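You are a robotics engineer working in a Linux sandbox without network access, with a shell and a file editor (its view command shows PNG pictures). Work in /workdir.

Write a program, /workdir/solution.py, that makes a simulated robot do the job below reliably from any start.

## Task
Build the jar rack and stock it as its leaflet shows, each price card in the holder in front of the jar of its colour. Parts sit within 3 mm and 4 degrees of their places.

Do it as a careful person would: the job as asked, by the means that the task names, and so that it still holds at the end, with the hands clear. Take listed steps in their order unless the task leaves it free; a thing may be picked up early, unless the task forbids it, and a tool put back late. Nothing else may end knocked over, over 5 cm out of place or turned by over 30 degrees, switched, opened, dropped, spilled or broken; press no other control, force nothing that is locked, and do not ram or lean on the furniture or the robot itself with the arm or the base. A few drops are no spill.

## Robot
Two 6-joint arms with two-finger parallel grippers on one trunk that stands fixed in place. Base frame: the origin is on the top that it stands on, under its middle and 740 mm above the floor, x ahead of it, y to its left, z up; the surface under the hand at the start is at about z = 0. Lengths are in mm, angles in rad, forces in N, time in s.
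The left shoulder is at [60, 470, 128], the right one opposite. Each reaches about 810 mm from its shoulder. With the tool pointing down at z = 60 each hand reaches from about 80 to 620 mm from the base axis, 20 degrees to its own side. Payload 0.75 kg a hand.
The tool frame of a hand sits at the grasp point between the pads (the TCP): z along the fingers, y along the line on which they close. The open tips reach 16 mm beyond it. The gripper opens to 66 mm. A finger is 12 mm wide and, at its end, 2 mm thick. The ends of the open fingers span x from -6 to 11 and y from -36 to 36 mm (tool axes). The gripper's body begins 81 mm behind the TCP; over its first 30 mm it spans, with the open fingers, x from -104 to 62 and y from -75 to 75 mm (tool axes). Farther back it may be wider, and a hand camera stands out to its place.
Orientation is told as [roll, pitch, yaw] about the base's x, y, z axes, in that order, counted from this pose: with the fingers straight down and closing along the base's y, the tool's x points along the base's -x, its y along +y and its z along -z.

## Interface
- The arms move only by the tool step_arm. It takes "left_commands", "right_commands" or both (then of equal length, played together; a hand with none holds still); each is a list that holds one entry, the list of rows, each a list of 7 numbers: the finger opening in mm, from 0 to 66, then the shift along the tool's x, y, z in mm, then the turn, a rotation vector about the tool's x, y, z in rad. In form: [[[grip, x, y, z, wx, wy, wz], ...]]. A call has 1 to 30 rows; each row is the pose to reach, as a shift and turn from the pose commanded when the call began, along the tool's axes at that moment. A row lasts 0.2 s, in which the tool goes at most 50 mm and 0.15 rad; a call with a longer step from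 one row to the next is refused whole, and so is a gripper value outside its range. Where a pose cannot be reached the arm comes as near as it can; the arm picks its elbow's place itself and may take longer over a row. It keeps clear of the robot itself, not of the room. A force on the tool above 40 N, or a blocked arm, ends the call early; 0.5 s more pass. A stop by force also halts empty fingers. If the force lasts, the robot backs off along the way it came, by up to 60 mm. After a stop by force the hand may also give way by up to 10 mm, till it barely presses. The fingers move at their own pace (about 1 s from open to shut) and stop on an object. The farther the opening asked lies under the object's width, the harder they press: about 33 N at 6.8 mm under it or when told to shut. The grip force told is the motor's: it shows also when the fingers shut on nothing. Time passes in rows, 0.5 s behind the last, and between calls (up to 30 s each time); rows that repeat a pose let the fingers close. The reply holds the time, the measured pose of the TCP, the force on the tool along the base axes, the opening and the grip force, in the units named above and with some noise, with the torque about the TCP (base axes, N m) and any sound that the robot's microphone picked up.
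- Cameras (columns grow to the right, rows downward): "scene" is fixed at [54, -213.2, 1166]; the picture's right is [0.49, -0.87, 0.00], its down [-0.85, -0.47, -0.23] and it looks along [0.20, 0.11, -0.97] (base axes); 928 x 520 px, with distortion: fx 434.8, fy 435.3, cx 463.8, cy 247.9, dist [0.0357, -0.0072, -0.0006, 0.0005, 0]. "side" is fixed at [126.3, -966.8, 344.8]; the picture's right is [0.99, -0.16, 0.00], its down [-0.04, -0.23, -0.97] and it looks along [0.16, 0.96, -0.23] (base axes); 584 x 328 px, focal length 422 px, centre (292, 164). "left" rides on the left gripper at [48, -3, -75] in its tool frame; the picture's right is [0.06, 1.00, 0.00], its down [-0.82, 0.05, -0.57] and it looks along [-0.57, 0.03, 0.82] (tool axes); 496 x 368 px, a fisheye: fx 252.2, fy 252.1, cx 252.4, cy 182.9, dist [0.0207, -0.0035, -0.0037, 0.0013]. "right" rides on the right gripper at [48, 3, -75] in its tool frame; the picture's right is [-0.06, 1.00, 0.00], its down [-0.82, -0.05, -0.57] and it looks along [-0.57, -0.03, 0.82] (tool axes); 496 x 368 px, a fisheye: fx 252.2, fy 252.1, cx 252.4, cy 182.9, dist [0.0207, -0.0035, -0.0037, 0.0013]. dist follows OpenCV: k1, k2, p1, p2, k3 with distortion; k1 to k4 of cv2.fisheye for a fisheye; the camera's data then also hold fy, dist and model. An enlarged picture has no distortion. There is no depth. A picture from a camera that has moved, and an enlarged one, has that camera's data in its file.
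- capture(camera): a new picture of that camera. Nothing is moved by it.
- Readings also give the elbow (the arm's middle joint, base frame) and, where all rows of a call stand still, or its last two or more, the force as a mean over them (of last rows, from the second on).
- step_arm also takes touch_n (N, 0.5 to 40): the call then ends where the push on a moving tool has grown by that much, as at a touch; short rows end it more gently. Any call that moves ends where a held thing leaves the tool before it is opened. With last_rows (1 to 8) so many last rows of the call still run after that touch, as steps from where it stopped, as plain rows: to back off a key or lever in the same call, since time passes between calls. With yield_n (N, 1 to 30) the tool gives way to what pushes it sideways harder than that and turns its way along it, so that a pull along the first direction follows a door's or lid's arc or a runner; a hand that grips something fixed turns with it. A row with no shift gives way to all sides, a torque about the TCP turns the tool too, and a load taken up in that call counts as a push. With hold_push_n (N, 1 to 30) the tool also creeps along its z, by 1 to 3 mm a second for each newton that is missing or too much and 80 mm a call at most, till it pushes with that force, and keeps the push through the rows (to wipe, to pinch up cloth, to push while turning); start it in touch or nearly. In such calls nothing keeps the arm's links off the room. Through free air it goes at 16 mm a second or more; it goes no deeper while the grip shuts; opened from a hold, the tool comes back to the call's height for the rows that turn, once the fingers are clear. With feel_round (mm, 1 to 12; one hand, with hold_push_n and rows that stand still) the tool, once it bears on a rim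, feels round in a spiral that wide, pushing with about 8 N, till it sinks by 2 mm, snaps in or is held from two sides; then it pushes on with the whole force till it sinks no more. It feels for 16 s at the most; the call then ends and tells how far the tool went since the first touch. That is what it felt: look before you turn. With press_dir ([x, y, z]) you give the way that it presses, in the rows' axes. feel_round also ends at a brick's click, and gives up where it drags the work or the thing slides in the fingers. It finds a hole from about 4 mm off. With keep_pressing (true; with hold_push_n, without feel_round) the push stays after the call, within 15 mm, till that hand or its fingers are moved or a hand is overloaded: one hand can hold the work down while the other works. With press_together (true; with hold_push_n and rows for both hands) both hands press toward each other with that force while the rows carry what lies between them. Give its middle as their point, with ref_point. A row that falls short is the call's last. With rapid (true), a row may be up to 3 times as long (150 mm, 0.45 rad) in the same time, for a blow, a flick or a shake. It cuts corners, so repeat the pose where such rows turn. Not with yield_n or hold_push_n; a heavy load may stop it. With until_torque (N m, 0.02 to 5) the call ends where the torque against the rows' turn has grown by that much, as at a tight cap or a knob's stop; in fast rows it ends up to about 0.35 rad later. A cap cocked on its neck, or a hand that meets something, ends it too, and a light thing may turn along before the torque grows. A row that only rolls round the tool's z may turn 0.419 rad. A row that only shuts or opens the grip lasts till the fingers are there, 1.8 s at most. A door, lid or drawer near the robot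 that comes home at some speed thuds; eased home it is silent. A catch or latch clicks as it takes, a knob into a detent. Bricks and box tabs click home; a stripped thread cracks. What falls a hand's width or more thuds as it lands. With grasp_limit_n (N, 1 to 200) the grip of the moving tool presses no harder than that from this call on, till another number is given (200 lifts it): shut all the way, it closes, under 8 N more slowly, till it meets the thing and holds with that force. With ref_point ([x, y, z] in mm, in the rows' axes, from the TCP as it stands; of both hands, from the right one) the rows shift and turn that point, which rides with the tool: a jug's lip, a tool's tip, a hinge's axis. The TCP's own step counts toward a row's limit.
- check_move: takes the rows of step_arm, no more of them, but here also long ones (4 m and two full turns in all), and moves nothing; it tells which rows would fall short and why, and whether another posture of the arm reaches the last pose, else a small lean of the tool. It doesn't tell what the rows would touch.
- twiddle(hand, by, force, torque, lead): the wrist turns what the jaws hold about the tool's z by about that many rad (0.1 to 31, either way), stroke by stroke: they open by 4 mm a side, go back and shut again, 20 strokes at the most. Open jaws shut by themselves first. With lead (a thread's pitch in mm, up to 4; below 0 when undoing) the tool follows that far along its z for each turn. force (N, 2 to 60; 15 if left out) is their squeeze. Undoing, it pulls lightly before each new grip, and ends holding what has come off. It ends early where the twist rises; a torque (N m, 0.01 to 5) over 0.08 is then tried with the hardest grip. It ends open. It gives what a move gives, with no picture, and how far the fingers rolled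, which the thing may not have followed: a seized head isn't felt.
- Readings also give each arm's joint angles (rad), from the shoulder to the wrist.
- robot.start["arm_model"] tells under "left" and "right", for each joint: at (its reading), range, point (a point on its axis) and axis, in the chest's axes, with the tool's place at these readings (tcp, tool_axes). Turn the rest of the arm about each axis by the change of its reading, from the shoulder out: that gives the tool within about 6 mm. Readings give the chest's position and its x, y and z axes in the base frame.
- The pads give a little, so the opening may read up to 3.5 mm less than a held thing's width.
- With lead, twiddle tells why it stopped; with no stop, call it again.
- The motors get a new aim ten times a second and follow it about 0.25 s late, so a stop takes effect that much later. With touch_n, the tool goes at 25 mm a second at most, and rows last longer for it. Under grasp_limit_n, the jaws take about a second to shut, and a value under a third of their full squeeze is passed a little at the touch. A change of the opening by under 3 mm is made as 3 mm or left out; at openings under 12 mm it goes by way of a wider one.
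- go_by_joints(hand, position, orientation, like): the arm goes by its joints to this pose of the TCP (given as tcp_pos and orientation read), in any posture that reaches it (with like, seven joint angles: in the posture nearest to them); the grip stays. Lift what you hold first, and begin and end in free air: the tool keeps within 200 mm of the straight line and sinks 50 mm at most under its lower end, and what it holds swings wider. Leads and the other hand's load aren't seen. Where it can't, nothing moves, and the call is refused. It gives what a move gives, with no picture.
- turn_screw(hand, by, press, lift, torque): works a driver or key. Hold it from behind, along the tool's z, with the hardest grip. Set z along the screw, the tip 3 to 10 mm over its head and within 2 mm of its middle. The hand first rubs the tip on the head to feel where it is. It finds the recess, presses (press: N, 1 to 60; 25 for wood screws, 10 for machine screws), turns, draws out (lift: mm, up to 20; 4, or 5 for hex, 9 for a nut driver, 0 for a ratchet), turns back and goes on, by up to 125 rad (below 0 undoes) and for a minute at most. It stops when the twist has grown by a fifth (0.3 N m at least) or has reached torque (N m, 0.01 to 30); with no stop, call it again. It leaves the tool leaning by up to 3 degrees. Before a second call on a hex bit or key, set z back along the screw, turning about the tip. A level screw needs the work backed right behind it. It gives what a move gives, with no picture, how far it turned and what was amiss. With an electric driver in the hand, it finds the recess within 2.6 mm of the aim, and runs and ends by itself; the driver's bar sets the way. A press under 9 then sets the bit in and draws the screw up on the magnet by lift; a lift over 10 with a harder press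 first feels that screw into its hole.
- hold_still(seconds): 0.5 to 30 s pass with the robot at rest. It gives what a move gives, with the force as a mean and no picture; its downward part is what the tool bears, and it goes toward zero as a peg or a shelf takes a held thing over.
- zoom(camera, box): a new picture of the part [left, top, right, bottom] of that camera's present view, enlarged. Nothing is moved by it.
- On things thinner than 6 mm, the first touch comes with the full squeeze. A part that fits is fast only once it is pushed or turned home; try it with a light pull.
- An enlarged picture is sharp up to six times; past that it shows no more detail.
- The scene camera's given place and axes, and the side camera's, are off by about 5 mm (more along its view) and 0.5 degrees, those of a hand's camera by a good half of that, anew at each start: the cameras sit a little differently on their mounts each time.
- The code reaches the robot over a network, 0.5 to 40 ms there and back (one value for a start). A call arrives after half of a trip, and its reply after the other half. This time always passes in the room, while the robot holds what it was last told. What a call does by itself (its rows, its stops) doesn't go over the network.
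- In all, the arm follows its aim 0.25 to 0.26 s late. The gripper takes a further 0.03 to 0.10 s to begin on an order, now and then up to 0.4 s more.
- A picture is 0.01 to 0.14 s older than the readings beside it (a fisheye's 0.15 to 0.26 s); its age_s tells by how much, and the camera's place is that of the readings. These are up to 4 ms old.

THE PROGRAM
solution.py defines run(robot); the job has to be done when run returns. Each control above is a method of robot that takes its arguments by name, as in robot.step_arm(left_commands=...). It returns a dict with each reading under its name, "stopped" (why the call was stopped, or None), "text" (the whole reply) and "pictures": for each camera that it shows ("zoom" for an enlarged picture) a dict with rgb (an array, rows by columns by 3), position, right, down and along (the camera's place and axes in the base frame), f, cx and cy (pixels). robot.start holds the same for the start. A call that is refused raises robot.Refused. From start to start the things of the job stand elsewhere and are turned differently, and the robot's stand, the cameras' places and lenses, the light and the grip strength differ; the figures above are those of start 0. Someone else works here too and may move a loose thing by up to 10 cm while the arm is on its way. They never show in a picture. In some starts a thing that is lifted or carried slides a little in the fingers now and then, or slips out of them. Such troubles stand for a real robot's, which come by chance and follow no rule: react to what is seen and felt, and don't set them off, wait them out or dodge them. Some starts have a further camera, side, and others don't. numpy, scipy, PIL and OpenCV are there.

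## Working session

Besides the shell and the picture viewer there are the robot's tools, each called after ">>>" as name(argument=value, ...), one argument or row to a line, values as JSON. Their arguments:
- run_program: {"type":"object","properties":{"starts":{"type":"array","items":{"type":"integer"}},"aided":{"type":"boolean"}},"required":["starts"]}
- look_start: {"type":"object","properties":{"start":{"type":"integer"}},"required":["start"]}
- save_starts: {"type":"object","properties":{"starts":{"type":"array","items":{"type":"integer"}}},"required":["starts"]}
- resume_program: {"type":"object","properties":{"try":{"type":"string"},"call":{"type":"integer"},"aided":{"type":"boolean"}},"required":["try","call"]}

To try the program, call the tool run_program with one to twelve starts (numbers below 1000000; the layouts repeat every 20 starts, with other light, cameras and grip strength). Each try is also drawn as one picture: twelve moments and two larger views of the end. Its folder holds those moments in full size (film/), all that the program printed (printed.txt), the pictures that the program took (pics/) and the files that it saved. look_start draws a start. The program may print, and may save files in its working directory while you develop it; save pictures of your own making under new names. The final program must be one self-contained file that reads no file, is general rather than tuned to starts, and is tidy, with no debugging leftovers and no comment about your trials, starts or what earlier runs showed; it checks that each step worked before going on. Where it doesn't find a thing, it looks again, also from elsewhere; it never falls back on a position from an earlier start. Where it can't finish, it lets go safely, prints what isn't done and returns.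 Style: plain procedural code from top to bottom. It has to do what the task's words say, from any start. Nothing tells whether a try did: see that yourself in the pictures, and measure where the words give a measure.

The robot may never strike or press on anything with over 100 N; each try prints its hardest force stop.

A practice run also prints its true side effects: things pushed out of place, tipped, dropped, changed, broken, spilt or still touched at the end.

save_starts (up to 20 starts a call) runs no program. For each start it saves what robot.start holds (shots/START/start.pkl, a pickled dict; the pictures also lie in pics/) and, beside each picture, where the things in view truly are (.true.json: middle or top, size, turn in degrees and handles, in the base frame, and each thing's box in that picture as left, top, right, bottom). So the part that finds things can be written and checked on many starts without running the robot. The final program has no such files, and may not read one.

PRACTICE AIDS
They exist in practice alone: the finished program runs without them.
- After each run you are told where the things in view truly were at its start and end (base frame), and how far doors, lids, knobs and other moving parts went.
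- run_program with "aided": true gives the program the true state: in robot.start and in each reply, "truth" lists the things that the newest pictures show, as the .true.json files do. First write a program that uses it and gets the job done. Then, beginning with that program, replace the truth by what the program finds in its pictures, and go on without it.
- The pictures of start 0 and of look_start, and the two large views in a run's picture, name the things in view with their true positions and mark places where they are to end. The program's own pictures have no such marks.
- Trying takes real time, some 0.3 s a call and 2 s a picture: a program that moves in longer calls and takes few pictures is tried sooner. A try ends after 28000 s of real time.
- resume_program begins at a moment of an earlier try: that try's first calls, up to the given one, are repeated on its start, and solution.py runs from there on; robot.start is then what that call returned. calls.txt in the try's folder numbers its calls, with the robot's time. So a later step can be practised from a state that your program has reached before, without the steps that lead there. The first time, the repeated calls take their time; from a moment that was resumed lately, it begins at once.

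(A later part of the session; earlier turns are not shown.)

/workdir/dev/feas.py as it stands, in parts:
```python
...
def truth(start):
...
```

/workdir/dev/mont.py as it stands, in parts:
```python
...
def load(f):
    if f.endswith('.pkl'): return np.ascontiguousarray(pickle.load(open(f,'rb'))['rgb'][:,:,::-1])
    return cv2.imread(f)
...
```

```bash
cd /workdir && cat src/f_job.py
```

```text
# ---------------------------------------------------------------- taking and seating

GRIPPED = np.array([0.004, 0.02, 0.004, 1.5, 0.6, 1.5])
CREEPING = np.array([0.003, 0.008, 0.003, 0.5, 0.1, 0.5])
SLIDING = np.array([0.005, 0.06, 0.005, 2.5, 0.3, 2.5])


def sweep(hand, poses):
    """The balls of an arm at each of the poses, as one set."""
    middles, radii = arm_balls(links(hand, solve(hand, poses)[0]), ARMS[hand]['gap'], load_of(hand))
    return middles.reshape(-1, 3), np.tile(np.maximum(radii, 7), len(middles))


def make_way(robot, hand, poses):
    """Parks the other hand if it is near where this one has to go."""
    other, (middles, radii) = OTHER[hand], sweep(hand, poses)
    if not held_by(other) and apart(middles[None], radii, *present_balls(other))[0] < 30:
        park(robot, other)


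def approach(robot, hand, poses):
    make_way(robot, hand, poses)
    try:
        travel(robot, hand, poses[0])
    except NoWay:
        if held_by(OTHER[hand]):
            raise
        park(robot, OTHER[hand])
        travel(robot, hand, poses[0])


def clamp(hand, name, hold):
    """Makes a part ride on the hand, lined up with the pads that have shut on it."""
    if THINGS[name]['parent'] not in SIDE:
        TAKEN_FROM[name] = THINGS[name]['parent'], inv(where(THINGS[name]['parent'])) @ where(name)
    local = inv(where(hand)) @ where(name)
    if kind(name) == 'jar':
        across = np.cross(local[:3, 2], np.cross([0, 1, 0], local[:3, 2]))
    else:
        across = local[:3, :3] @ hold[:3, 1]
    local = nudge(np.r_[np.cross(across * np.sign(across[1]), [0, 1, 0]), 0, 0, 0]) @ local
    local[1, 3] = 0 if kind(name) == 'jar' else inv(hold)[1, 3]
    looser = {'shelf': [8, 1, 1, 1, 1, 1], 'jar': [3, 0.6, 1, 1, 1, 1], 'panel': 1, 'sign': 1, 'card': 1}
    put(name, hand, local, GRIPPED * looser.get(style(name, hold), [8, 3, 2, 1, 1, 1]))


def stance(name):
    """Where a part is to be gripped: as it stands, but upright for a card that leans in its holder."""
    thing = THINGS[name]
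    return where(thing['parent']) @ thing['local'] if thing['parent'] in ROWS and kind(name) == 'card' else where(name)


def close_on(robot, hand, name, hold):
    """Brings the open hand round a part, checking twice that it is still there, and shuts it."""
    k = ARMS[hand]['style'] = style(name, hold)
    grip(robot, hand, OPENING[k])
    approach(robot, hand, stance(name) @ hold @ np.array([BACK_OFF, np.eye(4)]))
    for back, share in ((45, 1), (22, 0.3)):
        glide(robot, hand, stance(name) @ hold @ pose((0, 0, -back)), 2, 2)
        unsettle(name, share)
        share, count = agreement(inspect(robot, name, hand, 1.0), [name])
        if share < 0.4 and count > 3:
            raise Setback('the %s is not where it was' % name)
    glide(robot, hand, stance(name) @ hold @ pose((0, 0, -5)), 1.5, 2, 5)
    glide(robot, hand, stance(name) @ hold, 0.7 if kind(name) == 'card' else 1.0, 3, 3)
    if k != kind(name) and kind(name) not in STANDS_ALONE:
        glide(robot, hand, stance(name) @ hold @ pose((0, 0, 3.5)), 0, 1, 3, 0)
    log('at grip', name, turn_of(inv(where(name) @ hold) @ where(hand)) / DEG, (inv(where(name) @ hold) @ where(hand))[:3, 3])  # dev
    grip(robot, hand, 0)
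    log('gap %.1f' % ARMS[hand]['gap'])  # dev
    if not -4 < ARMS[hand]['gap'] - WIDTH[k] < 2.5:
        gap = ARMS[hand]['gap']
        let_go(robot, hand)
        raise Setback('the fingers shut to %.0f mm on the %s' % (gap, name))
    clamp(hand, name, hold)


def let_go(robot, hand):
    grip(robot, hand, max(ARMS[hand]['opening'], OPENING[ARMS[hand]['style']]))
    start = where(hand)
    for back in (20, 45):
        glide(robot, hand, start @ pose((0, 0, -back)), step=6)


def check_load(hand, name, drift=CREEPING):
    """Checks by the fingers that a part is still held, and allows for it to have crept in them."""
    if ARMS[hand]['gap'] < WIDTH[ARMS[hand]['style']] - 4:
        drop(hand)
    loosen(name, drift)


def lift(robot, hand, name):
    start = where(hand)
    for height in (20, LIFT[kind(name)]):
        glide(robot, hand, shifted(start, UP * height), step=3 + height / 8)
    check_load(hand, name)


def release(robot, hand, name, parent, local):
    k = kind(name)
    put(name, parent, local, SEATED[k] if parent else ON_TABLE * [1, 1, k != 'jar', 0.5, 0.5, 1])
    let_go(robot, hand)


def pass_on(robot, giver, name, seat):
    """Passes a part from hand to hand in the air."""
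    given, taker = inv(where(name)) @ where(giver), OTHER[giver]
    total, _, taken, T = plan_pass(name, giver, given[None], np.zeros(1), seat)
    if not np.isfinite(total):
        raise Setback('no way to pass the %s to the other hand' % name)
    approach(robot, giver, (T @ given)[None])
    check_load(giver, name, SLIDING)
    inspect(robot, name, giver, 0.8, taker)
    close_on(robot, taker, name, taken)
    let_go(robot, giver)
    check_load(taker, name)


def rock(robot, hand, target, pivot):
    """Rocks a part that has caught in a funnel, pressing on it lightly."""
    changes = [np.r_[0, 0, 0.012 * np.sin(1.5 * a), 1.6 * np.cos(a), 1.6 * np.sin(a), 0] for a in np.arange(16) * np.pi / 4]
    steer(robot, hand, solve(hand, [nudge(change, pivot) @ target for change in changes] + [target])[0], 0)


def lower(robot, hand, name, seat):
    """Lowers a hovering part into its seat. Where it catches, it is rocked, then lifted and tried
    a little to the side. Returns whether it has gone home."""
    goal, k, aside = seat @ inv(where(name)) @ where(hand), kind(name), np.zeros(3)

    def height():
        return (where(hand) - goal)[2, 3]

    for rim, aim in zip(RIMS[k], [below + 2 for below in RIMS[k][1:]] + [LAST_AIM[k]]):
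        home = max(aim, 0) + (3 if aim == LAST_AIM[k] and k in ('card', 'jar') else 5)
        for attempt in range(6):
            if attempt:
                angle = attempt * (2.4 if k in ('panel', 'card', 'jar') else np.pi)
                aside = seat[:3, :3] @ [np.cos(angle), np.sin(angle), 0] * (0.5 + 0.25 * attempt)
                glide(robot, hand, shifted(where(hand), UP * (rim + 5 - height())), step=4, learning=0)
            glide(robot, hand, shifted(goal, aside + UP * (rim + 3)), 0.6, 5 if rim == RIMS[k][0] else 2, 4)
            log('  hover %.1f' % height(), (inv(seat) @ where(name))[:2, 3])  # dev
            before = np.inf
            while max(aim, 0) + 1.2 < height() < before - 2:
                before = height()
                glide(robot, hand, shifted(goal, aside + UP * max(aim, before - 9)), step=3, learning=0)
                log('  sink %.1f' % height(), (inv(seat) @ where(name))[:2, 3])  # dev
                if max(home, before - 2) < height() < rim - 1.2:
                    rock(robot, hand, shifted(goal, aside + UP * max(aim, before - 12)), seat[:3, 3])
                    log('  sink r%.1f' % height(), (inv(seat) @ where(name))[:2, 3])  # dev
            if height() < max(rim - 5, home):
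                break
        if height() > home:
            return False
    steer(robot, hand, [ARMS[hand]['q']], 0)
    return True


def set_down(robot, hand, name, parent, local):
    """Carries a held part to a place on the base or the table, lowers it there and lets go."""

    def hand_stations():
        return stations(name, where(parent) @ local) @ inv(where(name)) @ where(hand)

    approach(robot, hand, hand_stations())
    for station in (0, 1):
        glide(robot, hand, hand_stations()[station], 2, 2, 6)
        check_load(hand, name, (SLIDING, CREEPING)[station])
        if parent:
            unsettle(parent, 1 if station == 0 else 0.2)
        way = hand_stations()
        seen = inspect(robot, name, parent, (1.2, 0.5)[station], OTHER[hand], sweep(hand, np.r_[way, way[2:] @ BACK_OFF]))
        if agreement(seen, [name])[0] < 0.35:
            raise Setback('the %s is not where it should be in the hand' % name)
        if parent and agreement(seen, family(parent))[0] < 0.35:
            raise Setback('the %s is not where it was' % parent)
        if not np.isfinite(way_cost(hand, OPENING[kind(name)], hand_stations()[None], scenery([name]), -4.5)[0]):
            raise Setback('the %s cannot be set down as it is held' % name)
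    home = lower(robot, hand, name, where(parent) @ local)
    if parent:
        unsettle(parent)
    if not home:
        glide(robot, hand, hand_stations()[0], 3, 2, 5)
        raise Setback('the %s does not go into its place' % name)
    release(robot, hand, name, parent, local)


def misfit(robot, name):
    """Measures how far a part is off its seat: its middle in mm, and its turn in degrees."""
    support, k = SEATS[name][0], kind(name)
    put(name, support, THINGS[name]['local'], SEATED[k] + np.array([0.015, 0.015, 0, 0.2, 0.2, 2]) * (0.25 if k == 'jar' else 1))
    helper = min(SIDE, key=lambda hand: norm((where(hand) - where(name))[:3, 3]))
    share, count = agreement(inspect(robot, name, support, 0.5 if k == 'card' else 0.9, helper), [name])
    log('seated', name, share, count, STATE[AT[name]][:3] / DEG, STATE[AT[name]][3:])  # dev
    if share < 0.4:
        raise Setback('the %s is not to be seen in its place' % name)
    error = nudge(STATE[AT[name]])
    middle = THINGS[name]['local'][:3, :3] @ SHAPES[name]['bounds'].mean(0)
    return norm(apply(error, middle[None]) - middle), norm(turn_of(error)) / DEG


def sits(robot, name, degrees=2.9):
    """Whether a part is seen to sit in its place, with a margin."""
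    if THINGS[name]['parent'] != SEATS[name][0]:
        return False
    off, turned = misfit(robot, name)
    if off > 2.5 or turned > degrees:
        return False
    put(name, SEATS[name][0], THINGS[name]['local'], SEATED[kind(name)])
    return True


def take(robot, name):
    """Shuts the hand that suits best on a part, and returns that hand."""
    support, local = SEATS[name]
    for k in (k for k in GRIPS if kind(name) in k):
        cost, hand, hold = plan_take(name, stance(name), where(support) @ local, *GRIPS[k])
        log('plan', name, cost, hand, hold if hold is None else hold[:3, 3])  # dev
        if np.isfinite(cost):
            close_on(robot, hand, name, hold)
            return hand
    LOST.add(name)
    raise Setback('the %s is out of reach' % name)


def deliver(robot, name):
    """Brings a part from wherever it is to its seat, till it is seen to sit there."""
    support, local = SEATS[name]
    for degrees in (2, 2, 2, 2.3, 2.6, 3, 3, 3):
        if name in LOST:
            raise Setback('the %s is not to be seen' % name)
        if sits(robot, name, degrees if name in CARDS else 3):
            return
        seat, hand = where(support) @ local, THINGS[name]['parent']
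        if hand not in SIDE:
            only_leans = hand == support and kind(name) == 'card' and norm((where(name) - seat)[:3, 3]) < 2
            hand = take(robot, name)
            if only_leans:
                release(robot, hand, name, support, local)
                continue
            lift(robot, hand, name)
        hold = inv(where(name)) @ where(hand)
        cost, turned = seat_cost(hand, name, seat, hold[None], -3.5)
        if np.isfinite(cost[0]):
            set_down(robot, hand, name, support, inv(where(support)) @ turned[0])
            continue
        spot = plan_rest(name, hand, hold, seat) if style(name, hold) in STANDS_ALONE else None
        if spot is not None:
            set_down(robot, hand, name, None, spot)
        else:
            pass_on(robot, hand, name, seat)
    raise Setback('the %s does not come to sit in its place' % name)


def set_aside(robot, name):
    """Puts a jar or a shelf on a free place of the table."""
    hand = THINGS[name]['parent']
    if hand is None:
        return
    if hand not in SIDE:
        hand = take(robot, name)
        lift(robot, hand, name)
    spot = plan_rest(name, hand, inv(where(name)) @ where(hand))
    if spot is None:
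        raise Setback('there is no room to put the %s down' % name)
    set_down(robot, hand, name, None, spot)


def is_there(robot, name):
    """Whether the scene camera finds nothing against the place where a thing is held to stand."""
    unsettle(name)
    share, count = agreement([look_at(robot, 'scene', name)], family(name))
    return share > 0.35 or count < 8


def review(robot, *names):
    """Checks with the scene camera that the things on the table are in their places, the named
    ones closely, and finds again those that have been moved."""
    shares = absorb(snap(robot, 'scene'))
    on_table = [name for name in THINGS if THINGS[name]['parent'] is None and (name not in LOST or name not in SEATS)]
    seen = {name: agreement([shares], family(name)) for name in on_table}
    moved = [name for name in on_table if (name in names or seen[name][0] < 0.3 < 0.15 * seen[name][1]) and not is_there(robot, name)]
    fallen = [name for name in moved if THINGS[name]['local'][2, 2] < 1]
    log('moved', moved) if moved else None  # dev
    LOST.update(fallen, survey(robot, [name for name in moved if name not in fallen]))


def twin(view, name, last):
    """Of the poses in which a sign or a card has the same outline, the one whose plain strip (free of
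    notches and print) shows plain in the view, and whose foot has moved least."""
    bounds, T = SHAPES[name]['bounds'], where(name)
    xs, zs = (np.r_[-136:-108, 108:136], (48, 51)) if name == 'sign' else (range(-20, 21), (4, 7, 10))
    strip, foot = np.array(list(itertools.product(xs, [0], zs))), bounds * [1, 0, 0]

    def cost(T):
        rgb = cv2.remap(view['image'], np.float32(project(view, apply(T, strip)))[None], None, cv2.INTER_LINEAR)[0]
        return 1000 * rgb.std(0).mean() / (rgb.mean() + 10) + 0.3 * norm(apply(T, foot) - apply(last, foot)) - 30 * T[2, 2]

    return min([T] + [T @ nudge(np.r_[np.pi * axis, 0, 0, 0], bounds.mean(0)) for axis in np.eye(3)], key=cost)


def find_again(robot, name, widely):
    """Looks for a part that may lie anyhow, with the scene camera and a hand's: round its last place,
    or widely wherever its colour shows."""
    last, reach = where(name), 80 + np.ptp(SHAPES[name]['bounds'], axis=0).max() / 2
    near, around = hull_of(name).mean(0) * [1, 1, 0] + UP * 25, reach * corners((-1, -1, 0), (1, 1, 0.5))
    if widely:
        view = snap(robot, 'scene')
        patch = stain(view, name, near)
        near = sight_line(view, patch[0], near) if patch else near
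    views = [snap(robot, 'scene', near + around)]
    hand = min(SIDE, key=lambda hand: norm(near - shoulder(hand)))
    Q = viewpoints(hand, near, 130 + reach, 200 + reach, 1500)
    if len(Q):
        sights = (links(hand, Q)[:, 5] @ CAMERAS[hand]['mount'])[:, :3, 3] - near
        sights /= norm(sights, axis=1)[:, None]
        overhead = views[0]['T'][:3, 3] - near
        grip(robot, hand, 66)
        travel(robot, hand, links(hand, Q[(np.abs(sights @ overhead / norm(overhead) - 0.8) - sights[:, 2]).argmin()])[0, 5])
        views.insert(0, snap(robot, hand, near + around))
    guesses = [(None, last, 2 * ASTRAY)]
    for parent, local in (SEATS[name], TAKEN_FROM.get(name, SEATS[name])):
        guesses += [(None, where(parent) @ local, 2 * ASTRAY)] + [(parent, local, 1.5 * np.array(SEATED[kind(name)]))] * bool(parent)
    put(name, None, flat(0, 0, -500), ASTRAY)
    absorb(views[0])
    stains = [(view, patch) for view in views for patch in [stain(view, name, near)] if patch]
    trace_stains(views, stains, name, near, guesses)  # dev
    guesses += [(None, T, ASTRAY) for T in (free_poses(*zip(*stains), name, near) if stains else [])]
    if try_guesses(views, name, guesses, 0.45):
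        if THINGS[name]['parent'] is None:
            put(name, None, twin(views[0], name, last) if kind(name) in ('sign', 'card') else where(name), ASTRAY)
        if agreement(inspect(robot, name, None, 1.5, hand), [name])[0] > 0.5:
            return True
    put(name, None, last, ASTRAY)
    return False


def recover(robot, name, attempt):
    """Brings the hands clear after a setback, and looks where things are now."""
    for hand in SIDE:
        if not held_by(hand) and clearance(hand, ARMS[hand]['q'], ARMS[hand]['gap'], scenery())[0] < 12:
            let_go(robot, hand)
    if THINGS[name]['parent'] not in SIDE:
        for hand in SIDE:
            park(robot, hand)
    review(robot, carrier(name), 'base')
    if (name in LOST or THINGS[name]['parent'] in THINGS) and len(family(name)) == 1:
        LOST.add(name)
        if (find_again(robot, name, False) or find_again(robot, name, True)
                or kind(name) in STANDS_ALONE and attempt > 1 and not survey(robot, [name])):
            LOST.remove(name)
        log('found', name, name not in LOST, THINGS[name]['parent'], where(name)[:3, 3], np.arccos(where(name)[2, 2].clip(-1, 1)) / DEG)  # dev


def persist(robot, step, name):
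    """Does a step on a part, and tries anew after each setback."""
    SHUNNED.update({hand: [] for hand in SIDE})
    for attempt in range(6):
        try:
            if attempt:
                recover(robot, name, attempt)
            return step(robot, name)
        except (Setback, robot.Refused) as setback:
            for hand in SIDE:
                SHUNNED[hand].append(ARMS[hand]['q'])
            log('SETBACK', setback, traceback.extract_tb(setback.__traceback__)[-2].name)  # dev
            print('Setback: %s.' % setback)
    raise Setback('the %s cannot be put in its place' % name)


def get_ready(robot):
    """Finds the things of the job, and learns the errors of the arms and the cameras."""
    begin(robot.start)
    rise(robot)
    missing = survey(robot, ['panel stand', 'card stand', 'sign stand', 'base', *ROWS, *JARS])
    if missing:
        raise Setback('not found: ' + ', '.join(missing))
    unpin()
    for hand in SIDE:
        calibrate(robot, hand)
    persist(robot, read_cards, 'card stand')


def build(robot):
    """Seats the parts in the leaflet's order. The cards are checked again before and after the jars."""
    frame = [name for name in SEATS if name not in CARDS + JARS]
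    for step, name in enumerate(frame + CARDS + CARDS + JARS):
        if step < DEV.get('step', 0): continue  # dev
        checkpoint(robot, step)  # dev
        if THINGS[name]['parent'] != SEATS[name][0]:
            persist(robot, review, carrier(name))
        persist(robot, deliver, name)
    checkpoint(robot, 99)  # dev
    for _ in range(4):
        amiss = [name for name in ['sign'] + JARS + CARDS if not persist(robot, sits, name)]
        if not amiss:
            return
        for name in amiss:
            if name in CARDS:
                persist(robot, set_aside, name.replace('card', 'jar'))
                persist(robot, deliver, name)
            persist(robot, deliver, name.replace('card', 'jar'))
    raise Setback('the %s does not stay in its place' % amiss[0])


def stand_clear(robot):
    """Sets down whatever a hand still holds, and parks the hands."""
    for hand in SIDE:
        if held_by(hand):
            persist(robot, set_aside, held_by(hand))
    for hand in SIDE:
        if clearance(hand, ARMS[hand]['q'], ARMS[hand]['gap'], scenery())[0] < 12:
            let_go(robot, hand)
        park(robot, hand)


def run(robot):
    try:
        if not resume(robot):  # dev
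            get_ready(robot)
        build(robot)
        print('The rack is built and stocked.')
    except (Setback, robot.Refused) as setback:
        log('GIVE UP', setback)  # dev
        undone = [name for name, seat in SEATS.items() if THINGS.get(name, {}).get('parent') != seat[0]]
        print('Giving up: %s. Not in place: %s.' % (setback, ', '.join(undone) or 'nothing else'))
    try:
        stand_clear(robot)
    except (Setback, robot.Refused) as setback:
        print('The hands could not be brought clear: %s.' % setback)
```

```bash
cd /workdir && cat dev/chk.py; cat dev/sm.sh dev/lg.sh; cat src/z_dev.py; ls runs/031_start40 | head -20; cat runs/031_start40/printed.txt | tail -50
```

```text
import sys,pickle,glob,numpy as np
# last truth of each thing against its seat
S={'panel':[(122.1,0,107.6),(-122.1,0,107.6)],'shelf':[(0,-43.6,56.7),(0,20.4,110.7)],'sign':[(0,63.85,196.8)]}
for row,(y,z) in ((('purple','pink','blue'),(20.4,109.1)),(('red','yellow','green'),(-43.6,55.1))):
    for i,c in enumerate(row):
        S[c+' sweet']=[((i-1)*72,y+5.1,z+30.5)]; S[c+' price']=[((i-1)*72,y-24.6,z+17.5)]
for r in sorted(glob.glob('/workdir/runs/%s*'%sys.argv[1])):
    try: tr=pickle.load(open(r+'/truth.pkl','rb'))
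    except Exception: continue
    if not tr: continue
    last={}
    for c,n,t in tr:
        g={}
        for x in t: g.setdefault(x['name'],[]).append(x)
        for k,v in g.items():
            if len(v)>=len(last.get(k,[])): last[k]=v
    b=last['jar rack base'][0]; a=np.radians(b['yaw']); R=np.array([[np.cos(a),np.sin(a),0],[-np.sin(a),np.cos(a),0],[0,0,1]])
    out=[]
    for k,v in last.items():
        key=[s for s in S if s in k and not (s=='shelf' and 'base' in k)]
        if not key: continue
        for x in v:
            p=R@(np.array(x['centre'])-[*b['centre'][:2],0]); e=min(np.linalg.norm(p-s) for s in S[key[0]])
            dy=0 if 'sweet' in k else abs((x['yaw']-b['yaw']+180)%360-180)
            out.append((e,x['tilt'],dy,k))
    print(r.split('/')[-1],'max off %.1f'%max(o[0] for o in out),'tilts',[(o[3][:10],o[1]) for o in out if o[1]>=2],[(o[3],round(o[0],1),o[2]) for o in out if o[0]>2.5 or o[2]>2])
#!/bin/bash
# one line per part
awk -v a=${2:-0} -v b=${3:-99999} '$1+0>=a && $1+0<=b' /workdir/runs/$1/log.txt | grep -v "move.*stops so far\| pic \|inspect\|at grip\| find \| card [a-z]* [0-9] " | awk '{c=$1; $1=""; $2=""; s=$0;
 if ($3=="CHECKPOINT") {printf "\n%s:", c} else if ($3=="hover") {printf " h"} else if ($3=="sink") {printf "%s,", $4} else if ($3=="gap") {printf " g%s",$4} else {printf " |%s", substr(s,1,90)} }' | sed 's/  */ /g; s/\[ /[/g; s/ \]/]/g; s/seated [a-z]* [a-z0-9]* */S /g'; echo
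#!/bin/bash
awk -v a=${2:-0} -v b=${3:-99999} '$1+0>=a && $1+0<=b' /workdir/runs/$1/log.txt | grep -v "move.*stops so far\| pic \|CHECK" | cut -c1-130 | awk '{ $2=""; printf "%s |", $0; if ($0 ~ /seated|SETB/) print "" }' | sed 's/  */ /g; s/inspect [a-z]* [a-z0-9]* */i/g'; echo


# ---- dev only
import time, pickle, os, traceback
np.set_printoptions(linewidth=200, suppress=True, precision=1)
DEV = dict(t0=time.time(), n=0, calls=0, file=None, pics=True, steer=[], truth=[])


def log(*a):
    text = '%4d %4.0f ' % (DEV['calls'], time.time() - DEV['t0']) + ' '.join('%.2f' % x if isinstance(x, float) else str(x) for x in a)
    print(text, file=DEV['file'], flush=True)


def trace(view, shares):
    DEV['n'] += 1
    DEV['last'] = view
    log('   pic', DEV['n'], view['camera'], 'f%.0f' % view['f'], ' '.join('%s %.2f/%.0f' % (k.replace('stand', 'st').replace(' ', ''), *v) for k, v in shares.items() if v[1] > 3))
    if DEV['pics']:
        im = view['image'][:, :, ::-1]
        im = np.ascontiguousarray(np.clip(im * (240 / max(120, np.percentile(im, 99.5))), 0, 255).astype('uint8'))
        if 'edges' in view:
            for u, m in zip(view['edges']['uv'], view['met']):
                cv2.circle(im, np.round(u).astype(int).tolist(), 1, (0, 255, 0) if m > 0.3 else (0, 0, 255), -1)
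        cv2.imwrite('v%03d.jpg' % DEV['n'], im)


def trace_stains(views, stains, name, near, guesses):
    pickle.dump((STATE, COVARIANCE, THINGS, ARMS, CAMERAS, views, name, near, guesses), open('f%04d.pkl' % DEV['calls'], 'wb'))


def trace_fit(view, name):
    before = STATE.copy(), RANDOM.bit_generator.state
    trace(view, fit(view, [name])[1])
    STATE[:] = before[0]


def dump(names):
    pickle.dump((STATE, np.float32(COVARIANCE), THINGS, ARMS, CAMERAS, names, DEV['calls']), open('s%03d.pkl' % (DEV['n'] + 1), 'wb'))


def trace_steer(hand, Q, aims, sense=None):
    if Q is not None:
        DEV['steer'].append([hand, ARMS[hand]['q'], np.array(Q)[-2:], np.array(aims)[-1], sense, held_by(hand), DEV['calls']])
    else:
        DEV['steer'][-1] += [ARMS[hand]['q'], aims]


def trace_move(hand, reply, count):
    head = reply['text'].split('time_s')[0].strip()
    extra = [l for l in reply['text'].split('\n') if not l.startswith(('left_', 'right_', 'time_s', 'chest')) and 'joints allow' not in l and 'stops so far' not in l]
    if reply['stopped'] or extra:
        log('   move', hand, count, reply['stopped'], extra)


class Counted:
    def __init__(self, robot):
        self.robot, self.start, self.Refused = robot, robot.start, robot.Refused

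    def __getattr__(self, key):
        def call(**kw):
            DEV['calls'] += 1
            t0 = time.time()
            reply = getattr(self.robot, key)(**kw)
            if reply.get('truth') and (not DEV['truth'] or DEV['truth'][-1][2] != reply['truth']):
                DEV['truth'].append((DEV['calls'], DEV['n'] + 1, reply['truth']))
            DEV['real'] = DEV.get('real', 0) + time.time() - t0
            return reply
        return call


def checkpoint(robot, step):
    reply = note(robot.hold_still(seconds=0.5))
    pickle.dump((STATE, COVARIANCE, THINGS, ARMS, CAMERAS, DEV['calls'], DEV['n'], step, TAKEN_FROM, NEIGHBOUR, LOST), open('ck%04d.pkl' % DEV['calls'], 'wb'))
    log('CHECKPOINT')
    DEV['steps'] = DEV.get('steps', 0) + 1
    if DEV['steps'] > STEPS_MAX:
        raise RuntimeError('enough')


def resume(robot):
    if not RESUME:
        return False
    a, b, c, d, e, DEV['calls'], DEV['n'], DEV['step'], f, NEIGHBOUR[:], *g = pickle.loads(RESUME)
    LOST.update(*g)
    TAKEN_FROM.update(f)
    STATE[:], COVARIANCE[:] = a, b
    THINGS.update(c), ARMS.update(d), CAMERAS.update(e)
    [arm.setdefault('style', 'panel') for arm in ARMS.values()]
    return True


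real_check_load = check_load


def check_load(hand, name, drift=CREEPING):
    seen = DEV.setdefault('loads', {})
    seen[name] = seen.get(name, 0) + 1
    if (DEV['drops'].get(name, 0) - 1) % 3 + 1 == seen[name] and name in DEV['drops']:
        if DEV['drops'][name] == 4:
            T = where(hand)
            if kind(name) == 'jar':
                options = [shifted(nudge(np.r_[T[:3, 1] * s, 0, 0, 0], T[:3, 3]) @ T, -UP * 0) for s in (0.8, -0.8)]
            else:
                options = [shifted(T, where(name)[:3, 1] * s) for s in (-75,)]
            glide(DEV['robot'], hand, max(options, key=lambda T: solve(hand, T)[1][0] * 100 + clearance(hand, solve(hand, T)[0], 50, scenery([name]))[0]))
            if kind(name) != 'jar':
                glide(DEV['robot'], hand, shifted(where(hand), -UP * 35))
        log('SCRIPTED DROP', name, seen[name], where(name)[:3, 3])
        grip(DEV['robot'], hand, min(66, ARMS[hand]['gap'] + 12))
        if kind(name) != 'card':
            grip(DEV['robot'], hand, ARMS[hand]['opening'])
        drop(hand)
    real_check_load(hand, name, drift)


DROPS = None
STEPS_MAX = 99
RESUME = None
real_run = run


def run(robot):
    DEV['file'] = open('log.txt', 'w')
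    DEV['robot'], DEV['drops'] = Counted(robot), DROPS if isinstance(DROPS, dict) else {}
    if isinstance(DROPS, list):
        r = np.random.default_rng(int(abs(np.sum(robot.start['left_tcp_pos'])) * 10))
        DEV['drops'] = {str(r.choice([n for n in SEATS if kind(n) in group])): int(r.choice(ways)) for group, ways in DROPS}
        log('DROPS', DEV['drops'])
    try:
        real_run(DEV['robot'])
    except Exception:
        log(traceback.format_exc())
        print(traceback.format_exc().strip().split('\n')[-1])
    pickle.dump((STATE, COVARIANCE, THINGS, ARMS, CAMERAS), open('end.pkl', 'wb'))
    pickle.dump(DEV['steer'], open('steer.pkl', 'wb'))
    pickle.dump(DEV['truth'], open('truth.pkl', 'wb'))
    log('END', 'robot %.0f s, cpu %.0f s' % (DEV.get('real', 0), time.process_time()))
calls.txt
ck0057.pkl
ck0095.pkl
ck0132.pkl
ck0164.pkl
ck0197.pkl
ck0270.pkl
ck0335.pkl
ck0403.pkl
ck0453.pkl
ck0508.pkl
ck0605.pkl
ck0663.pkl
ck0671.pkl
ck0675.pkl
ck0678.pkl
ck0682.pkl
ck0685.pkl
ck0692.pkl
ck0750.pkl
The yellow card has slid in the fingers.
Setback: the yellow card is not to be seen in its place.
Setback: no way to pass the blue jar to the other hand.
Setback: the blue jar does not go into its place.
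The blue jar has slid in the fingers.
The yellow jar has slid in the fingers.
The green jar has slid in the fingers.
The rack is built and stocked.
```

```bash
cd /workdir && bash dev/sm.sh 031_start40 | cut -c1-1500; ls runs/031_start40 | grep -v "^[svc][0-9k]"
```

```text
 | cards (4, 1, 3, 2, 5, 0) [1. 1. 1. 1. 1. 0.8]
57: | plan panel 2 0.49 left [0. 17.3 76.5] g6.9 h9.9,2.3,-0.8, | S 0.89 133.80 [0.3 -0.1 0.1] [-0.1 0.3 -1.3]
95: | plan panel 1 0.59 left [0. 17.3 76.5] g6.9 h12.5,12.1,r-0.4, | S 0.87 124.60 [0.3 0.1 -0.1] [-0.2 -0.3 -1.4]
132: | plan shelf 1 2.89 left [4.3 0. 17.6] g57.3 h8.2,0.8, | S 0.76 351.80 [0.7 -0.1 -0.1] [-0.7 0.6 0.2]
164: | plan shelf 2 0.64 left [0. 0. 19.] g57.3 h8.6,1.2,0.8, | S 0.85 284.20 [0.6 0.1 -0.1] [-0.7 0.5 0.7]
197: | plan sign 10.51 right [83.5 0. 44.1] g2.7 g2.7 h26.9,19.2,9.5, h4.8,0.1, | S .83 335.40 [0.2 0. -0.] [-0.3 -0.2 0.1]
270: | plan purple card 14.05 right [23.6 0. 29.3] g0.3 g0.3 h1.7, | S 0.88 158.80 [0.7 0.1 -0.] [-0.1 0.1 0.1]
335: | plan pink card 13.92 right [17.6 0. 29.3] g0.3 g0.3 h4.1, | S 0.70 131.80 [0.8 0.2 -0.1] [-0.6 0.2 0.1]
403: | plan blue card 12.46 right [-12.9 0. 31.9] g0.3 g0.3 h6.6,5.8, | S 0.82 74.00 [0. 0.1 0.1] [-0.1 0.3 0.1]
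453: | plan red card 9.62 right [16.9 0. 38.9] g0.3 g0.3 h5.4, | S 0.72 63.20 [-0.2 0.2 0.1] [0.1 0. 0.2]
508: | plan yellow card 9.90 right [17.6 0. 38.3] g0.3 g0.3 | SLID scene 0.26 [-5.8 -0.7 39.2] [0.9 15.4 -0.2] [-1.2 0.1 -1.7] h7.1,7.0, | S 0.40 145.40 [2.7 3.8 1.1] [0.2 0. -0.1] | SETBACK the yellow card is not to be seen in its place sits | found yellow card True None [243.6 147.2 61.1] 11.30 | plan yellow card 0.55 left [0. 0. 32.] g0.3 h3.0, | S 0.86 93.60 [-1.7 -0.1 0.] [-0. 0.1 0.3]
605: | plan green card 9.87 right [17.6 0. 38.3] g0.3 g0.3 h4.0, | S 0.68 94.40 [1. 0. 0.1] [-0.5 0.2 -0.5]
663: | S 0.84 133.60 [-0.1 0. -0.] [-0.2 -0.2 0.1]
671: | S 0.66 125.80 [0.5 -0.2 0.1] [-0.5 0.2 0.1]
675: | S 0.78 62.80 [-0.9 -0.2 0.] [0. 0.1 0.6]
678: | S 0.88 112.80 [-0.1 -0.1 0.2] [-0.1 0.2 0.2]
682: | S 0.84 60.60 [-1.8 0.2 0.1] [0.1 0.1 0.4]
685: | S 0.78 129.00 [-0.3 0. 0.3] [-0.5 -0. 0.4]
692: | plan purple jar 7.27 right [0. -1.8 42.8] g39.6 h-0.3, | plan purple jar 1.44 left [-0.5 1.8 42.8] g39.3 h0.5, | S 0.84 37.00 [-2. -0.4 0.1] [1.1 -0.9 -0.5]
750: | plan pink jar 7.01 right [0. 0. 43.] g39.6 h2.0,-0.5, | plan pink jar 1.87 left [-0.5 -1.8 42.8] g39.6 h2.6,-0.3, | S 0.81 39.60 [-1.5 -1.2 -0.3] [1. -2.2 0.9]
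809: | plan blue jar 7.01 right [0. 0. 43.] g39.3 | SETBACK no way to pass the blue jar to the other hand deliver h0.4, | plan blue jar 2.90 left [0.5 0.8 55.9] g39.6 h8.6, h8.7, h8.6, h9.0, h8.7, h8.6, | SETBACK the blue jar does not go into its place deliver | SLID left 0.44 [-10.3 0.5 62.] [0.1 7.9 0.] [-4.3 0.5 -5.2] h1.2, | S 0.65 54.00 [1.1 -0.2 -0.] [0.6 0.6 -0.2]
919: | plan red jar 7.01 right [0. 0. 43.] g39.3 h2.2,2.1, | plan red jar 1.17 left [-1.6 -0.9 42.8] g39.6 h0.7, | S 0.84 87.80 [0.6 -0.6 0.] [0.3 0.8 -0.5]
983: | plan yellow jar 7.08 right [0. 0. 43.] g39.6 | SLID right 0.13 [1.5 -1.2 58.7] [-0.9 -2.3 -0.2] [-1. -0.4 -4.1] h2.0,-0.2, | plan yellow jar 2.23 left [-1.3 1.3 55.8] g39.3 h3.1,2.1, | S 0.86 89.20 [0.1 -0.9 0.] [1.2 -0.6 -0.3]
1050: | plan green jar 7.01 right [0. 0. 43.] g39.6 h1.6,0.2, | plan green jar 2.07 left [0.5 -1.8 42.8] g39.3 h2.4,0.6, | S 0.79 65.60 [-2. -1.1 0.1] [-0. -0.9 -0.2]
1118: | S .86 215.20 [-0. 0. -0.] [-0.2 -0.5 0.2] | S 0.81 52.00 [0.6 -1.9 0.] [1.7 0. 0.] | S 0.87 39.40 [0. 0.2 0.] [0.2 0.9 -0.3] | S 0.62 39.60 [1. 0.1 -0.] [0. 0.8 0.1] | S 0.81 51.80 [0.4 0.1 -0.1] [-1.1 -0.1 -2.1] | S 0.69 50.20 [0.8 -1.1 0.1] [0.9 0.5 -0.2] | S 0.79 70.00 [0. -0.6 0.1] [-0.4 0.6 -0.5] | S 0.77 85.40 [-4.9 -0.3 -0.1] [0. -0.1 0.3] | S 0.80 78.20 [-4.6 -0.2 -0.1] [-0.5 0.1 0.2] | S 0.61 99.60 [3.9 -0.2 0.1] [-0.1 -0.2 0.4] | S 0.50 126.60 [3.2 0.2 0.2] [-0.1 -0.3 -0.1] | S 0.81 60.20 [3. 0.2 -0.3] [0.1 0. 0.4] | S 0.80 37.60 [-5.1 -0.1 0.] [-0.2 0.2 0.6] | plan purple jar 1.28 left [0. 2.7 42.5] g39.6 h0.0, | S 0.75 144.80 [-4.9 -0.1 -0.] [-0.1 -0.2 -0.] | plan purple card 5.25 left [0. 0. 45.] g0.3 | S 0.74 93.20 [-0.1 0.1 -0.3] [0. -0.1 0.5] | plan purple jar 0.75 left [0. 2.7 42.5] g39.3 h1.9,-0.4, | S 0.78 106.20 [-0.2 0.1 -0.1]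 [-0.8 0.9 -0.6] | plan pink jar 2.74 left [-1.3 -1.3 55.8] g39.6 h1.7,-0.1, | S 0.64 115.80 [-4.7 0.3 0.1] [-0.8 0.2 0.] | plan pink card 5.53 left [0. 0. 45.] g0.3 | S 0.76 82.60 [0.1 0.3 -0.1] [-0.6 0.3 0.2] | plan pink jar 1.92 left [-0.5 -0.8 42.9] g39.6 h1.8,0.2, | S 0.86 58.00 [-2.3 0.2 -0.1] [0.4 -1.4 -0.2] | plan blue jar 2.69 left [0.7 2.6 55.5] g39.6 h0.8, | S 0.61 104.80 [4.3 -0.1 -0.1] [-0.2 -0.1 0.1] | plan blue card 5.46 left [0. 0. 45.] g0.3 | S 0.81 50.00 [0.3 0.3 -0.] [-0.3 0.2 -0.8] | plan blue jar 2.24 left [0.2 0.9 55.9] g39.6 h2.1,0.5, | S 0.88 44.60 [-2.1 0.1 0.] [-0.1 -1.5 -1.5] | plan red jar 2.29 lef
calls.txt
end.pkl
f0571.pkl
film
film.png
log.txt
pics
printed.txt
solution.py
steer.pkl
truth.pkl
```

```bash
cd /workdir && bash dev/sm.sh 031_start40 1118 | cut -c1400-5000; python3 - <<'E'
import pickle
tr=pickle.load(open('/workdir/runs/031_start40/truth.pkl','rb'))
print(len(tr))
for c,n,t in tr:
    for x in t:
        if 'blue' in x['name']: print(c,n,x['name'],x['centre'],x['tilt'])
print(tr[-1])
E
```

```text
 [0.2 0.9 55.9] g39.6 h2.1,0.5, | S 0.88 44.60 [-2.1 0.1 0.] [-0.1 -1.5 -1.5] | plan red jar 2.29 left [-2.7 0. 42.5] g39.3 h0.2, | S 0.72 104.00 [4.1 0.1 0.2] [0. -0.2 0.4] | plan red card 2.76 left [-14.7 0. 31.5] g0.3 | S 0.71 65.40 [-0.8 0.3 -0.1] [-0.4 0.3 0.2] | plan red jar 1.51 left [-2.7 0. 42.5] g39.3 h0.7, | S 0.75 76.40 [1. -0.3 -0.] [0.7 1.6 0.3] | plan yellow jar 2.56 left [-0.6 0.6 55.9] g39.6 h1.0, | S 0.86 102.20 [5.2 -0.2 0.] [0.3 0.3 0.3] | plan yellow card 3.54 left [2.7 0. 40.5] g0.3 | S 0.81 61.00 [-0.5 0.2 0.] [-0.5 0.1 0.2] | plan yellow jar 2.09 left [0.6 -0.6 55.9] g39.3 h0.4, | S 0.84 52.00 [2.2 0.7 -0.] [0.4 1.2 -1.] | plan green jar 1.68 left [0.7 -2.6 42.5] g39.6 | SLID left 0.00 [14.3 0. 42.8] [-1.5 0.4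 0.5] [5.7 0.9 15.3] h0.1, | S 0.48 120.20 [-5. 0.1 -0.] [-0.5 0. 0.1] | plan green card 2.17 left [4.3 0. 39.6] g0.3 | S 0.79 65.20 [-1. -0.1 -0.] [-0.4 0. 0.1] | plan green jar 1.04 left [0.7 -2.6 42.5] g39.3 h0.1, | S 0.82 56.40 [-1.5 -0.7 -0.] [1. -1.3 0.8] | S .89 259.80 [-0. -0.1 -0.] [-0.4 -0.5 0.2] | S 0.69 15.40 [0.2 -0.9 -0.] [-0.1 0.7 -0.3] | S 0.87 20.60 [0.2 0.3 -0.] [0.2 -0.1 -0.4] | S 0.86 34.00 [0.5 0. 0.] [0.1 -0.4 -0.3] | S 0.82 19.00 [1. -0.2 -0.] [0.4 0.9 -0.4] | S 0.76 18.20 [0.8 0.1 0.] [0.3 0.6 1.2] | S 0.81 56.00 [0.6 -0.4 0.1] [0.9 0.7 0.] | S 0.83 76.00 [0.4 -0.3 -0.1] [0.1 0. 0.3] | S 0.84 72.40 [0. -0. -0.2] [-0.6 0.2 0.1] | S 0.62 23.80 [-0.6 0. -0.1] [-0.2 0.1 0.2] | S 0.89 49.40 [-0.6 -0.1 0.1] [-0.4 0. 0.2] | S 0.83 39.40 [-0.3 -0.2 0.2] [-0.5 0.1 0.2] | S 0.77 46.60 [-0.9 0.1 -0.1] [-0.4 -0. 0.1] | END robot 2227 s, cpu 262 s
536
509 179 blue sweet jar [207.0, -259.0, 30.0] 0
522 187 blue sweet jar [207.0, -259.0, 30.0] 0
523 187 blue sweet jar [207.0, -259.0, 30.0] 0
524 187 blue sweet jar [207.0, -259.0, 30.0] 0
525 187 blue sweet jar [207.0, -259.0, 30.0] 0
527 188 blue sweet jar [207.0, -259.0, 30.0] 0
531 189 blue sweet jar [207.0, -259.0, 30.0] 0
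540 193 blue sweet jar [207.0, -259.0, 30.0] 0
544 193 blue sweet jar [207.0, -259.0, 30.0] 0
547 195 blue sweet jar [207.0, -259.0, 30.0] 0
550 197 blue sweet jar [207.0, -259.0, 30.0] 0
551 197 blue sweet jar [207.0, -259.0, 30.0] 0
552 197 blue sweet jar [207.0, -259.0, 30.0] 0
553 197 blue sweet jar [207.0, -259.0, 30.0] 0
554 197 blue sweet jar [207.0, -259.0, 30.0] 0
606 217 blue sweet jar [207.0, -259.0, 30.0] 0
617 223 blue sweet jar [207.0, -259.0, 30.0] 0
618 223 blue sweet jar [207.0, -259.0, 30.0] 0
619 223 blue sweet jar [207.0, -259.0, 30.0] 0
620 223 blue sweet jar [207.0, -259.0, 30.0] 0
621 223 blue sweet jar [207.0, -259.0, 30.0] 0
622 223 blue sweet jar [207.0, -259.0, 30.0] 0
623 223 blue sweet jar [207.0, -259.0, 30.0] 0
625 224 blue sweet jar [207.0, -259.0, 30.0] 0
627 224 blue sweet jar [207.0, -259.0, 30.0] 0
629 225 blue sweet jar [207.0, -259.0, 30.0] 0
630 225 blue sweet jar [207.0, -259.0, 30.0] 0
633 226 blue sweet jar [207.0, -259.0, 30.0] 0
634 227 blue sweet jar [207.0, -259.0, 30.0] 0
638 229 blue sweet jar [207.0, -259.0, 30.0] 0
640 229 blue sweet jar [207.0, -259.0, 30.0] 0
641 229 blue sweet jar [207.0, -259.0, 30.0] 0
642 229 blue sweet jar [207.0, -259.0, 30.0] 0
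643 229 blue sweet jar [207.0, -259.0, 30.0] 0
645 229 blue sweet jar [207.0, -259.0, 30.0] 0
646 229 blue sweet jar [207.0, -259.0, 30.0] 0
647 229 blue sweet jar [207.0, -259.0, 30.0] 0
649 230 blue sweet jar [207.0, -259.0, 30.0] 0
651 232 blue sweet jar [207.0, -259.0, 30.0] 0
654 234 blue sweet jar [207.0, -259.0, 30.0] 0
655 234 blue sweet jar [207.0, -259.0, 30.0] 0
656 234 blue sweet jar [207.0, -259.0, 30.0] 0
657 234 blue sweet jar [207.0, -259.0, 30.0] 0
670 238 blue sweet jar [207.0, -259.0, 30.0] 0
(1638, 555, [{'name': 'jar rack base', 'centre': [227.0, 84.0, 15.0], 'size': [290.0, 170.0, 30.0], 'yaw': 167.0, 'tilt': 0, 'foot_top_z': [0.0, 30.0]}, {'name': 'stepped side panel', 'centre': [108.0, 111.0, 108.0], 'size': [8.0, 150.0, 187.0], 'yaw': 167.0, 'tilt': 0, 'foot_top_z': [14.0, 201.0]}, {'name': 'stepped side panel', 'centre': [346.0, 56.0, 108.0], 'size': [8.0, 150.0, 187.0], 'yaw': 167.0, 'tilt': 0, 'foot_top_z': [14.0, 201.0]}, {'name': 'jar shelf', 'centre': [236.0, 126.0, 57.0], 'size': [280.0, 58.0, 18.0], 'yaw': 167.0, 'tilt': 0, 'foot_top_z': [48.0, 66.0]}, {'name': 'jar shelf', 'centre': [223.0, 63.0, 111.0], 'size': [280.0, 58.0, 18.0], 'yaw': 167.0, 'tilt': 0, 'foot_top_z': [102.0, 120.0]}, {'name': 'rack sign', 'centre': [213.0, 22.0, 197.0], 'size': [280.0, 4.0, 55.0], 'yaw': 167.0, 'tilt': 0, 'foot_top_z': [169.0, 224.0]}, {'name': 'red sweet jar', 'centre': [305.0, 105.0, 86.0], 'size': [41.0, 41.0, 60.0], 'yaw': -51.0, 'tilt': 0, 'foot_top_z': [56.0, 116.0]}, {'name': 'red price card', 'centre': [312.0, 134.0, 73.0], 'size': [50.0, 2.0, 34.0], 'yaw': 167.0, 'tilt': 0, 'foot_top_z': [56.0, 90.0]}, {'name': 'yellow sweet jar', 'centre': [235.0, 122.0, 86.0], 'size': [41.0, 41.0, 60.0], 'yaw': -151.0, 'tilt': 0, 'foot_top_z': [56.0, 116.0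]}, {'name': 'yellow price card', 'centre': [242.0, 150.0, 73.0], 'size': [50.0, 2.0, 34.0], 'yaw': 167.0, 'tilt': 0, 'foot_top_z': [56.0, 90.0]}, {'name': 'green sweet jar', 'centre': [165.0, 137.0, 86.0], 'size': [41.0, 41.0, 60.0], 'yaw': -78.0, 'tilt': 0, 'foot_top_z': [56.0, 116.0]}, {'name': 'green price card', 'centre': [172.0, 166.0, 73.0], 'size': [50.0, 2.0, 34.0], 'yaw': 167.0, 'tilt': 0, 'foot_top_z': [56.0, 90.0]}, {'name': 'purple sweet jar', 'centre': [292.0, 41.0, 140.0], 'size': [41.0, 41.0, 60.0], 'yaw': 83.0, 'tilt': 0, 'foot_top_z': [110.0, 170.0]}, {'name': 'purple price card', 'centre': [298.0, 71.0, 127.0], 'size': [50.0, 2.0, 34.0], 'yaw': 167.0, 'tilt': 0, 'foot_top_z': [110.0, 144.0]}, {'name': 'pink sweet jar', 'centre': [221.0, 58.0, 140.0], 'size': [41.0, 41.0, 60.0], 'yaw': -83.0, 'tilt': 0, 'foot_top_z': [110.0, 170.0]}, {'name': 'pink price card', 'centre': [229.0, 87.0, 127.0], 'size': [50.0, 2.0, 34.0], 'yaw': 167.0, 'tilt': 0, 'foot_top_z': [110.0, 144.0]}])
```

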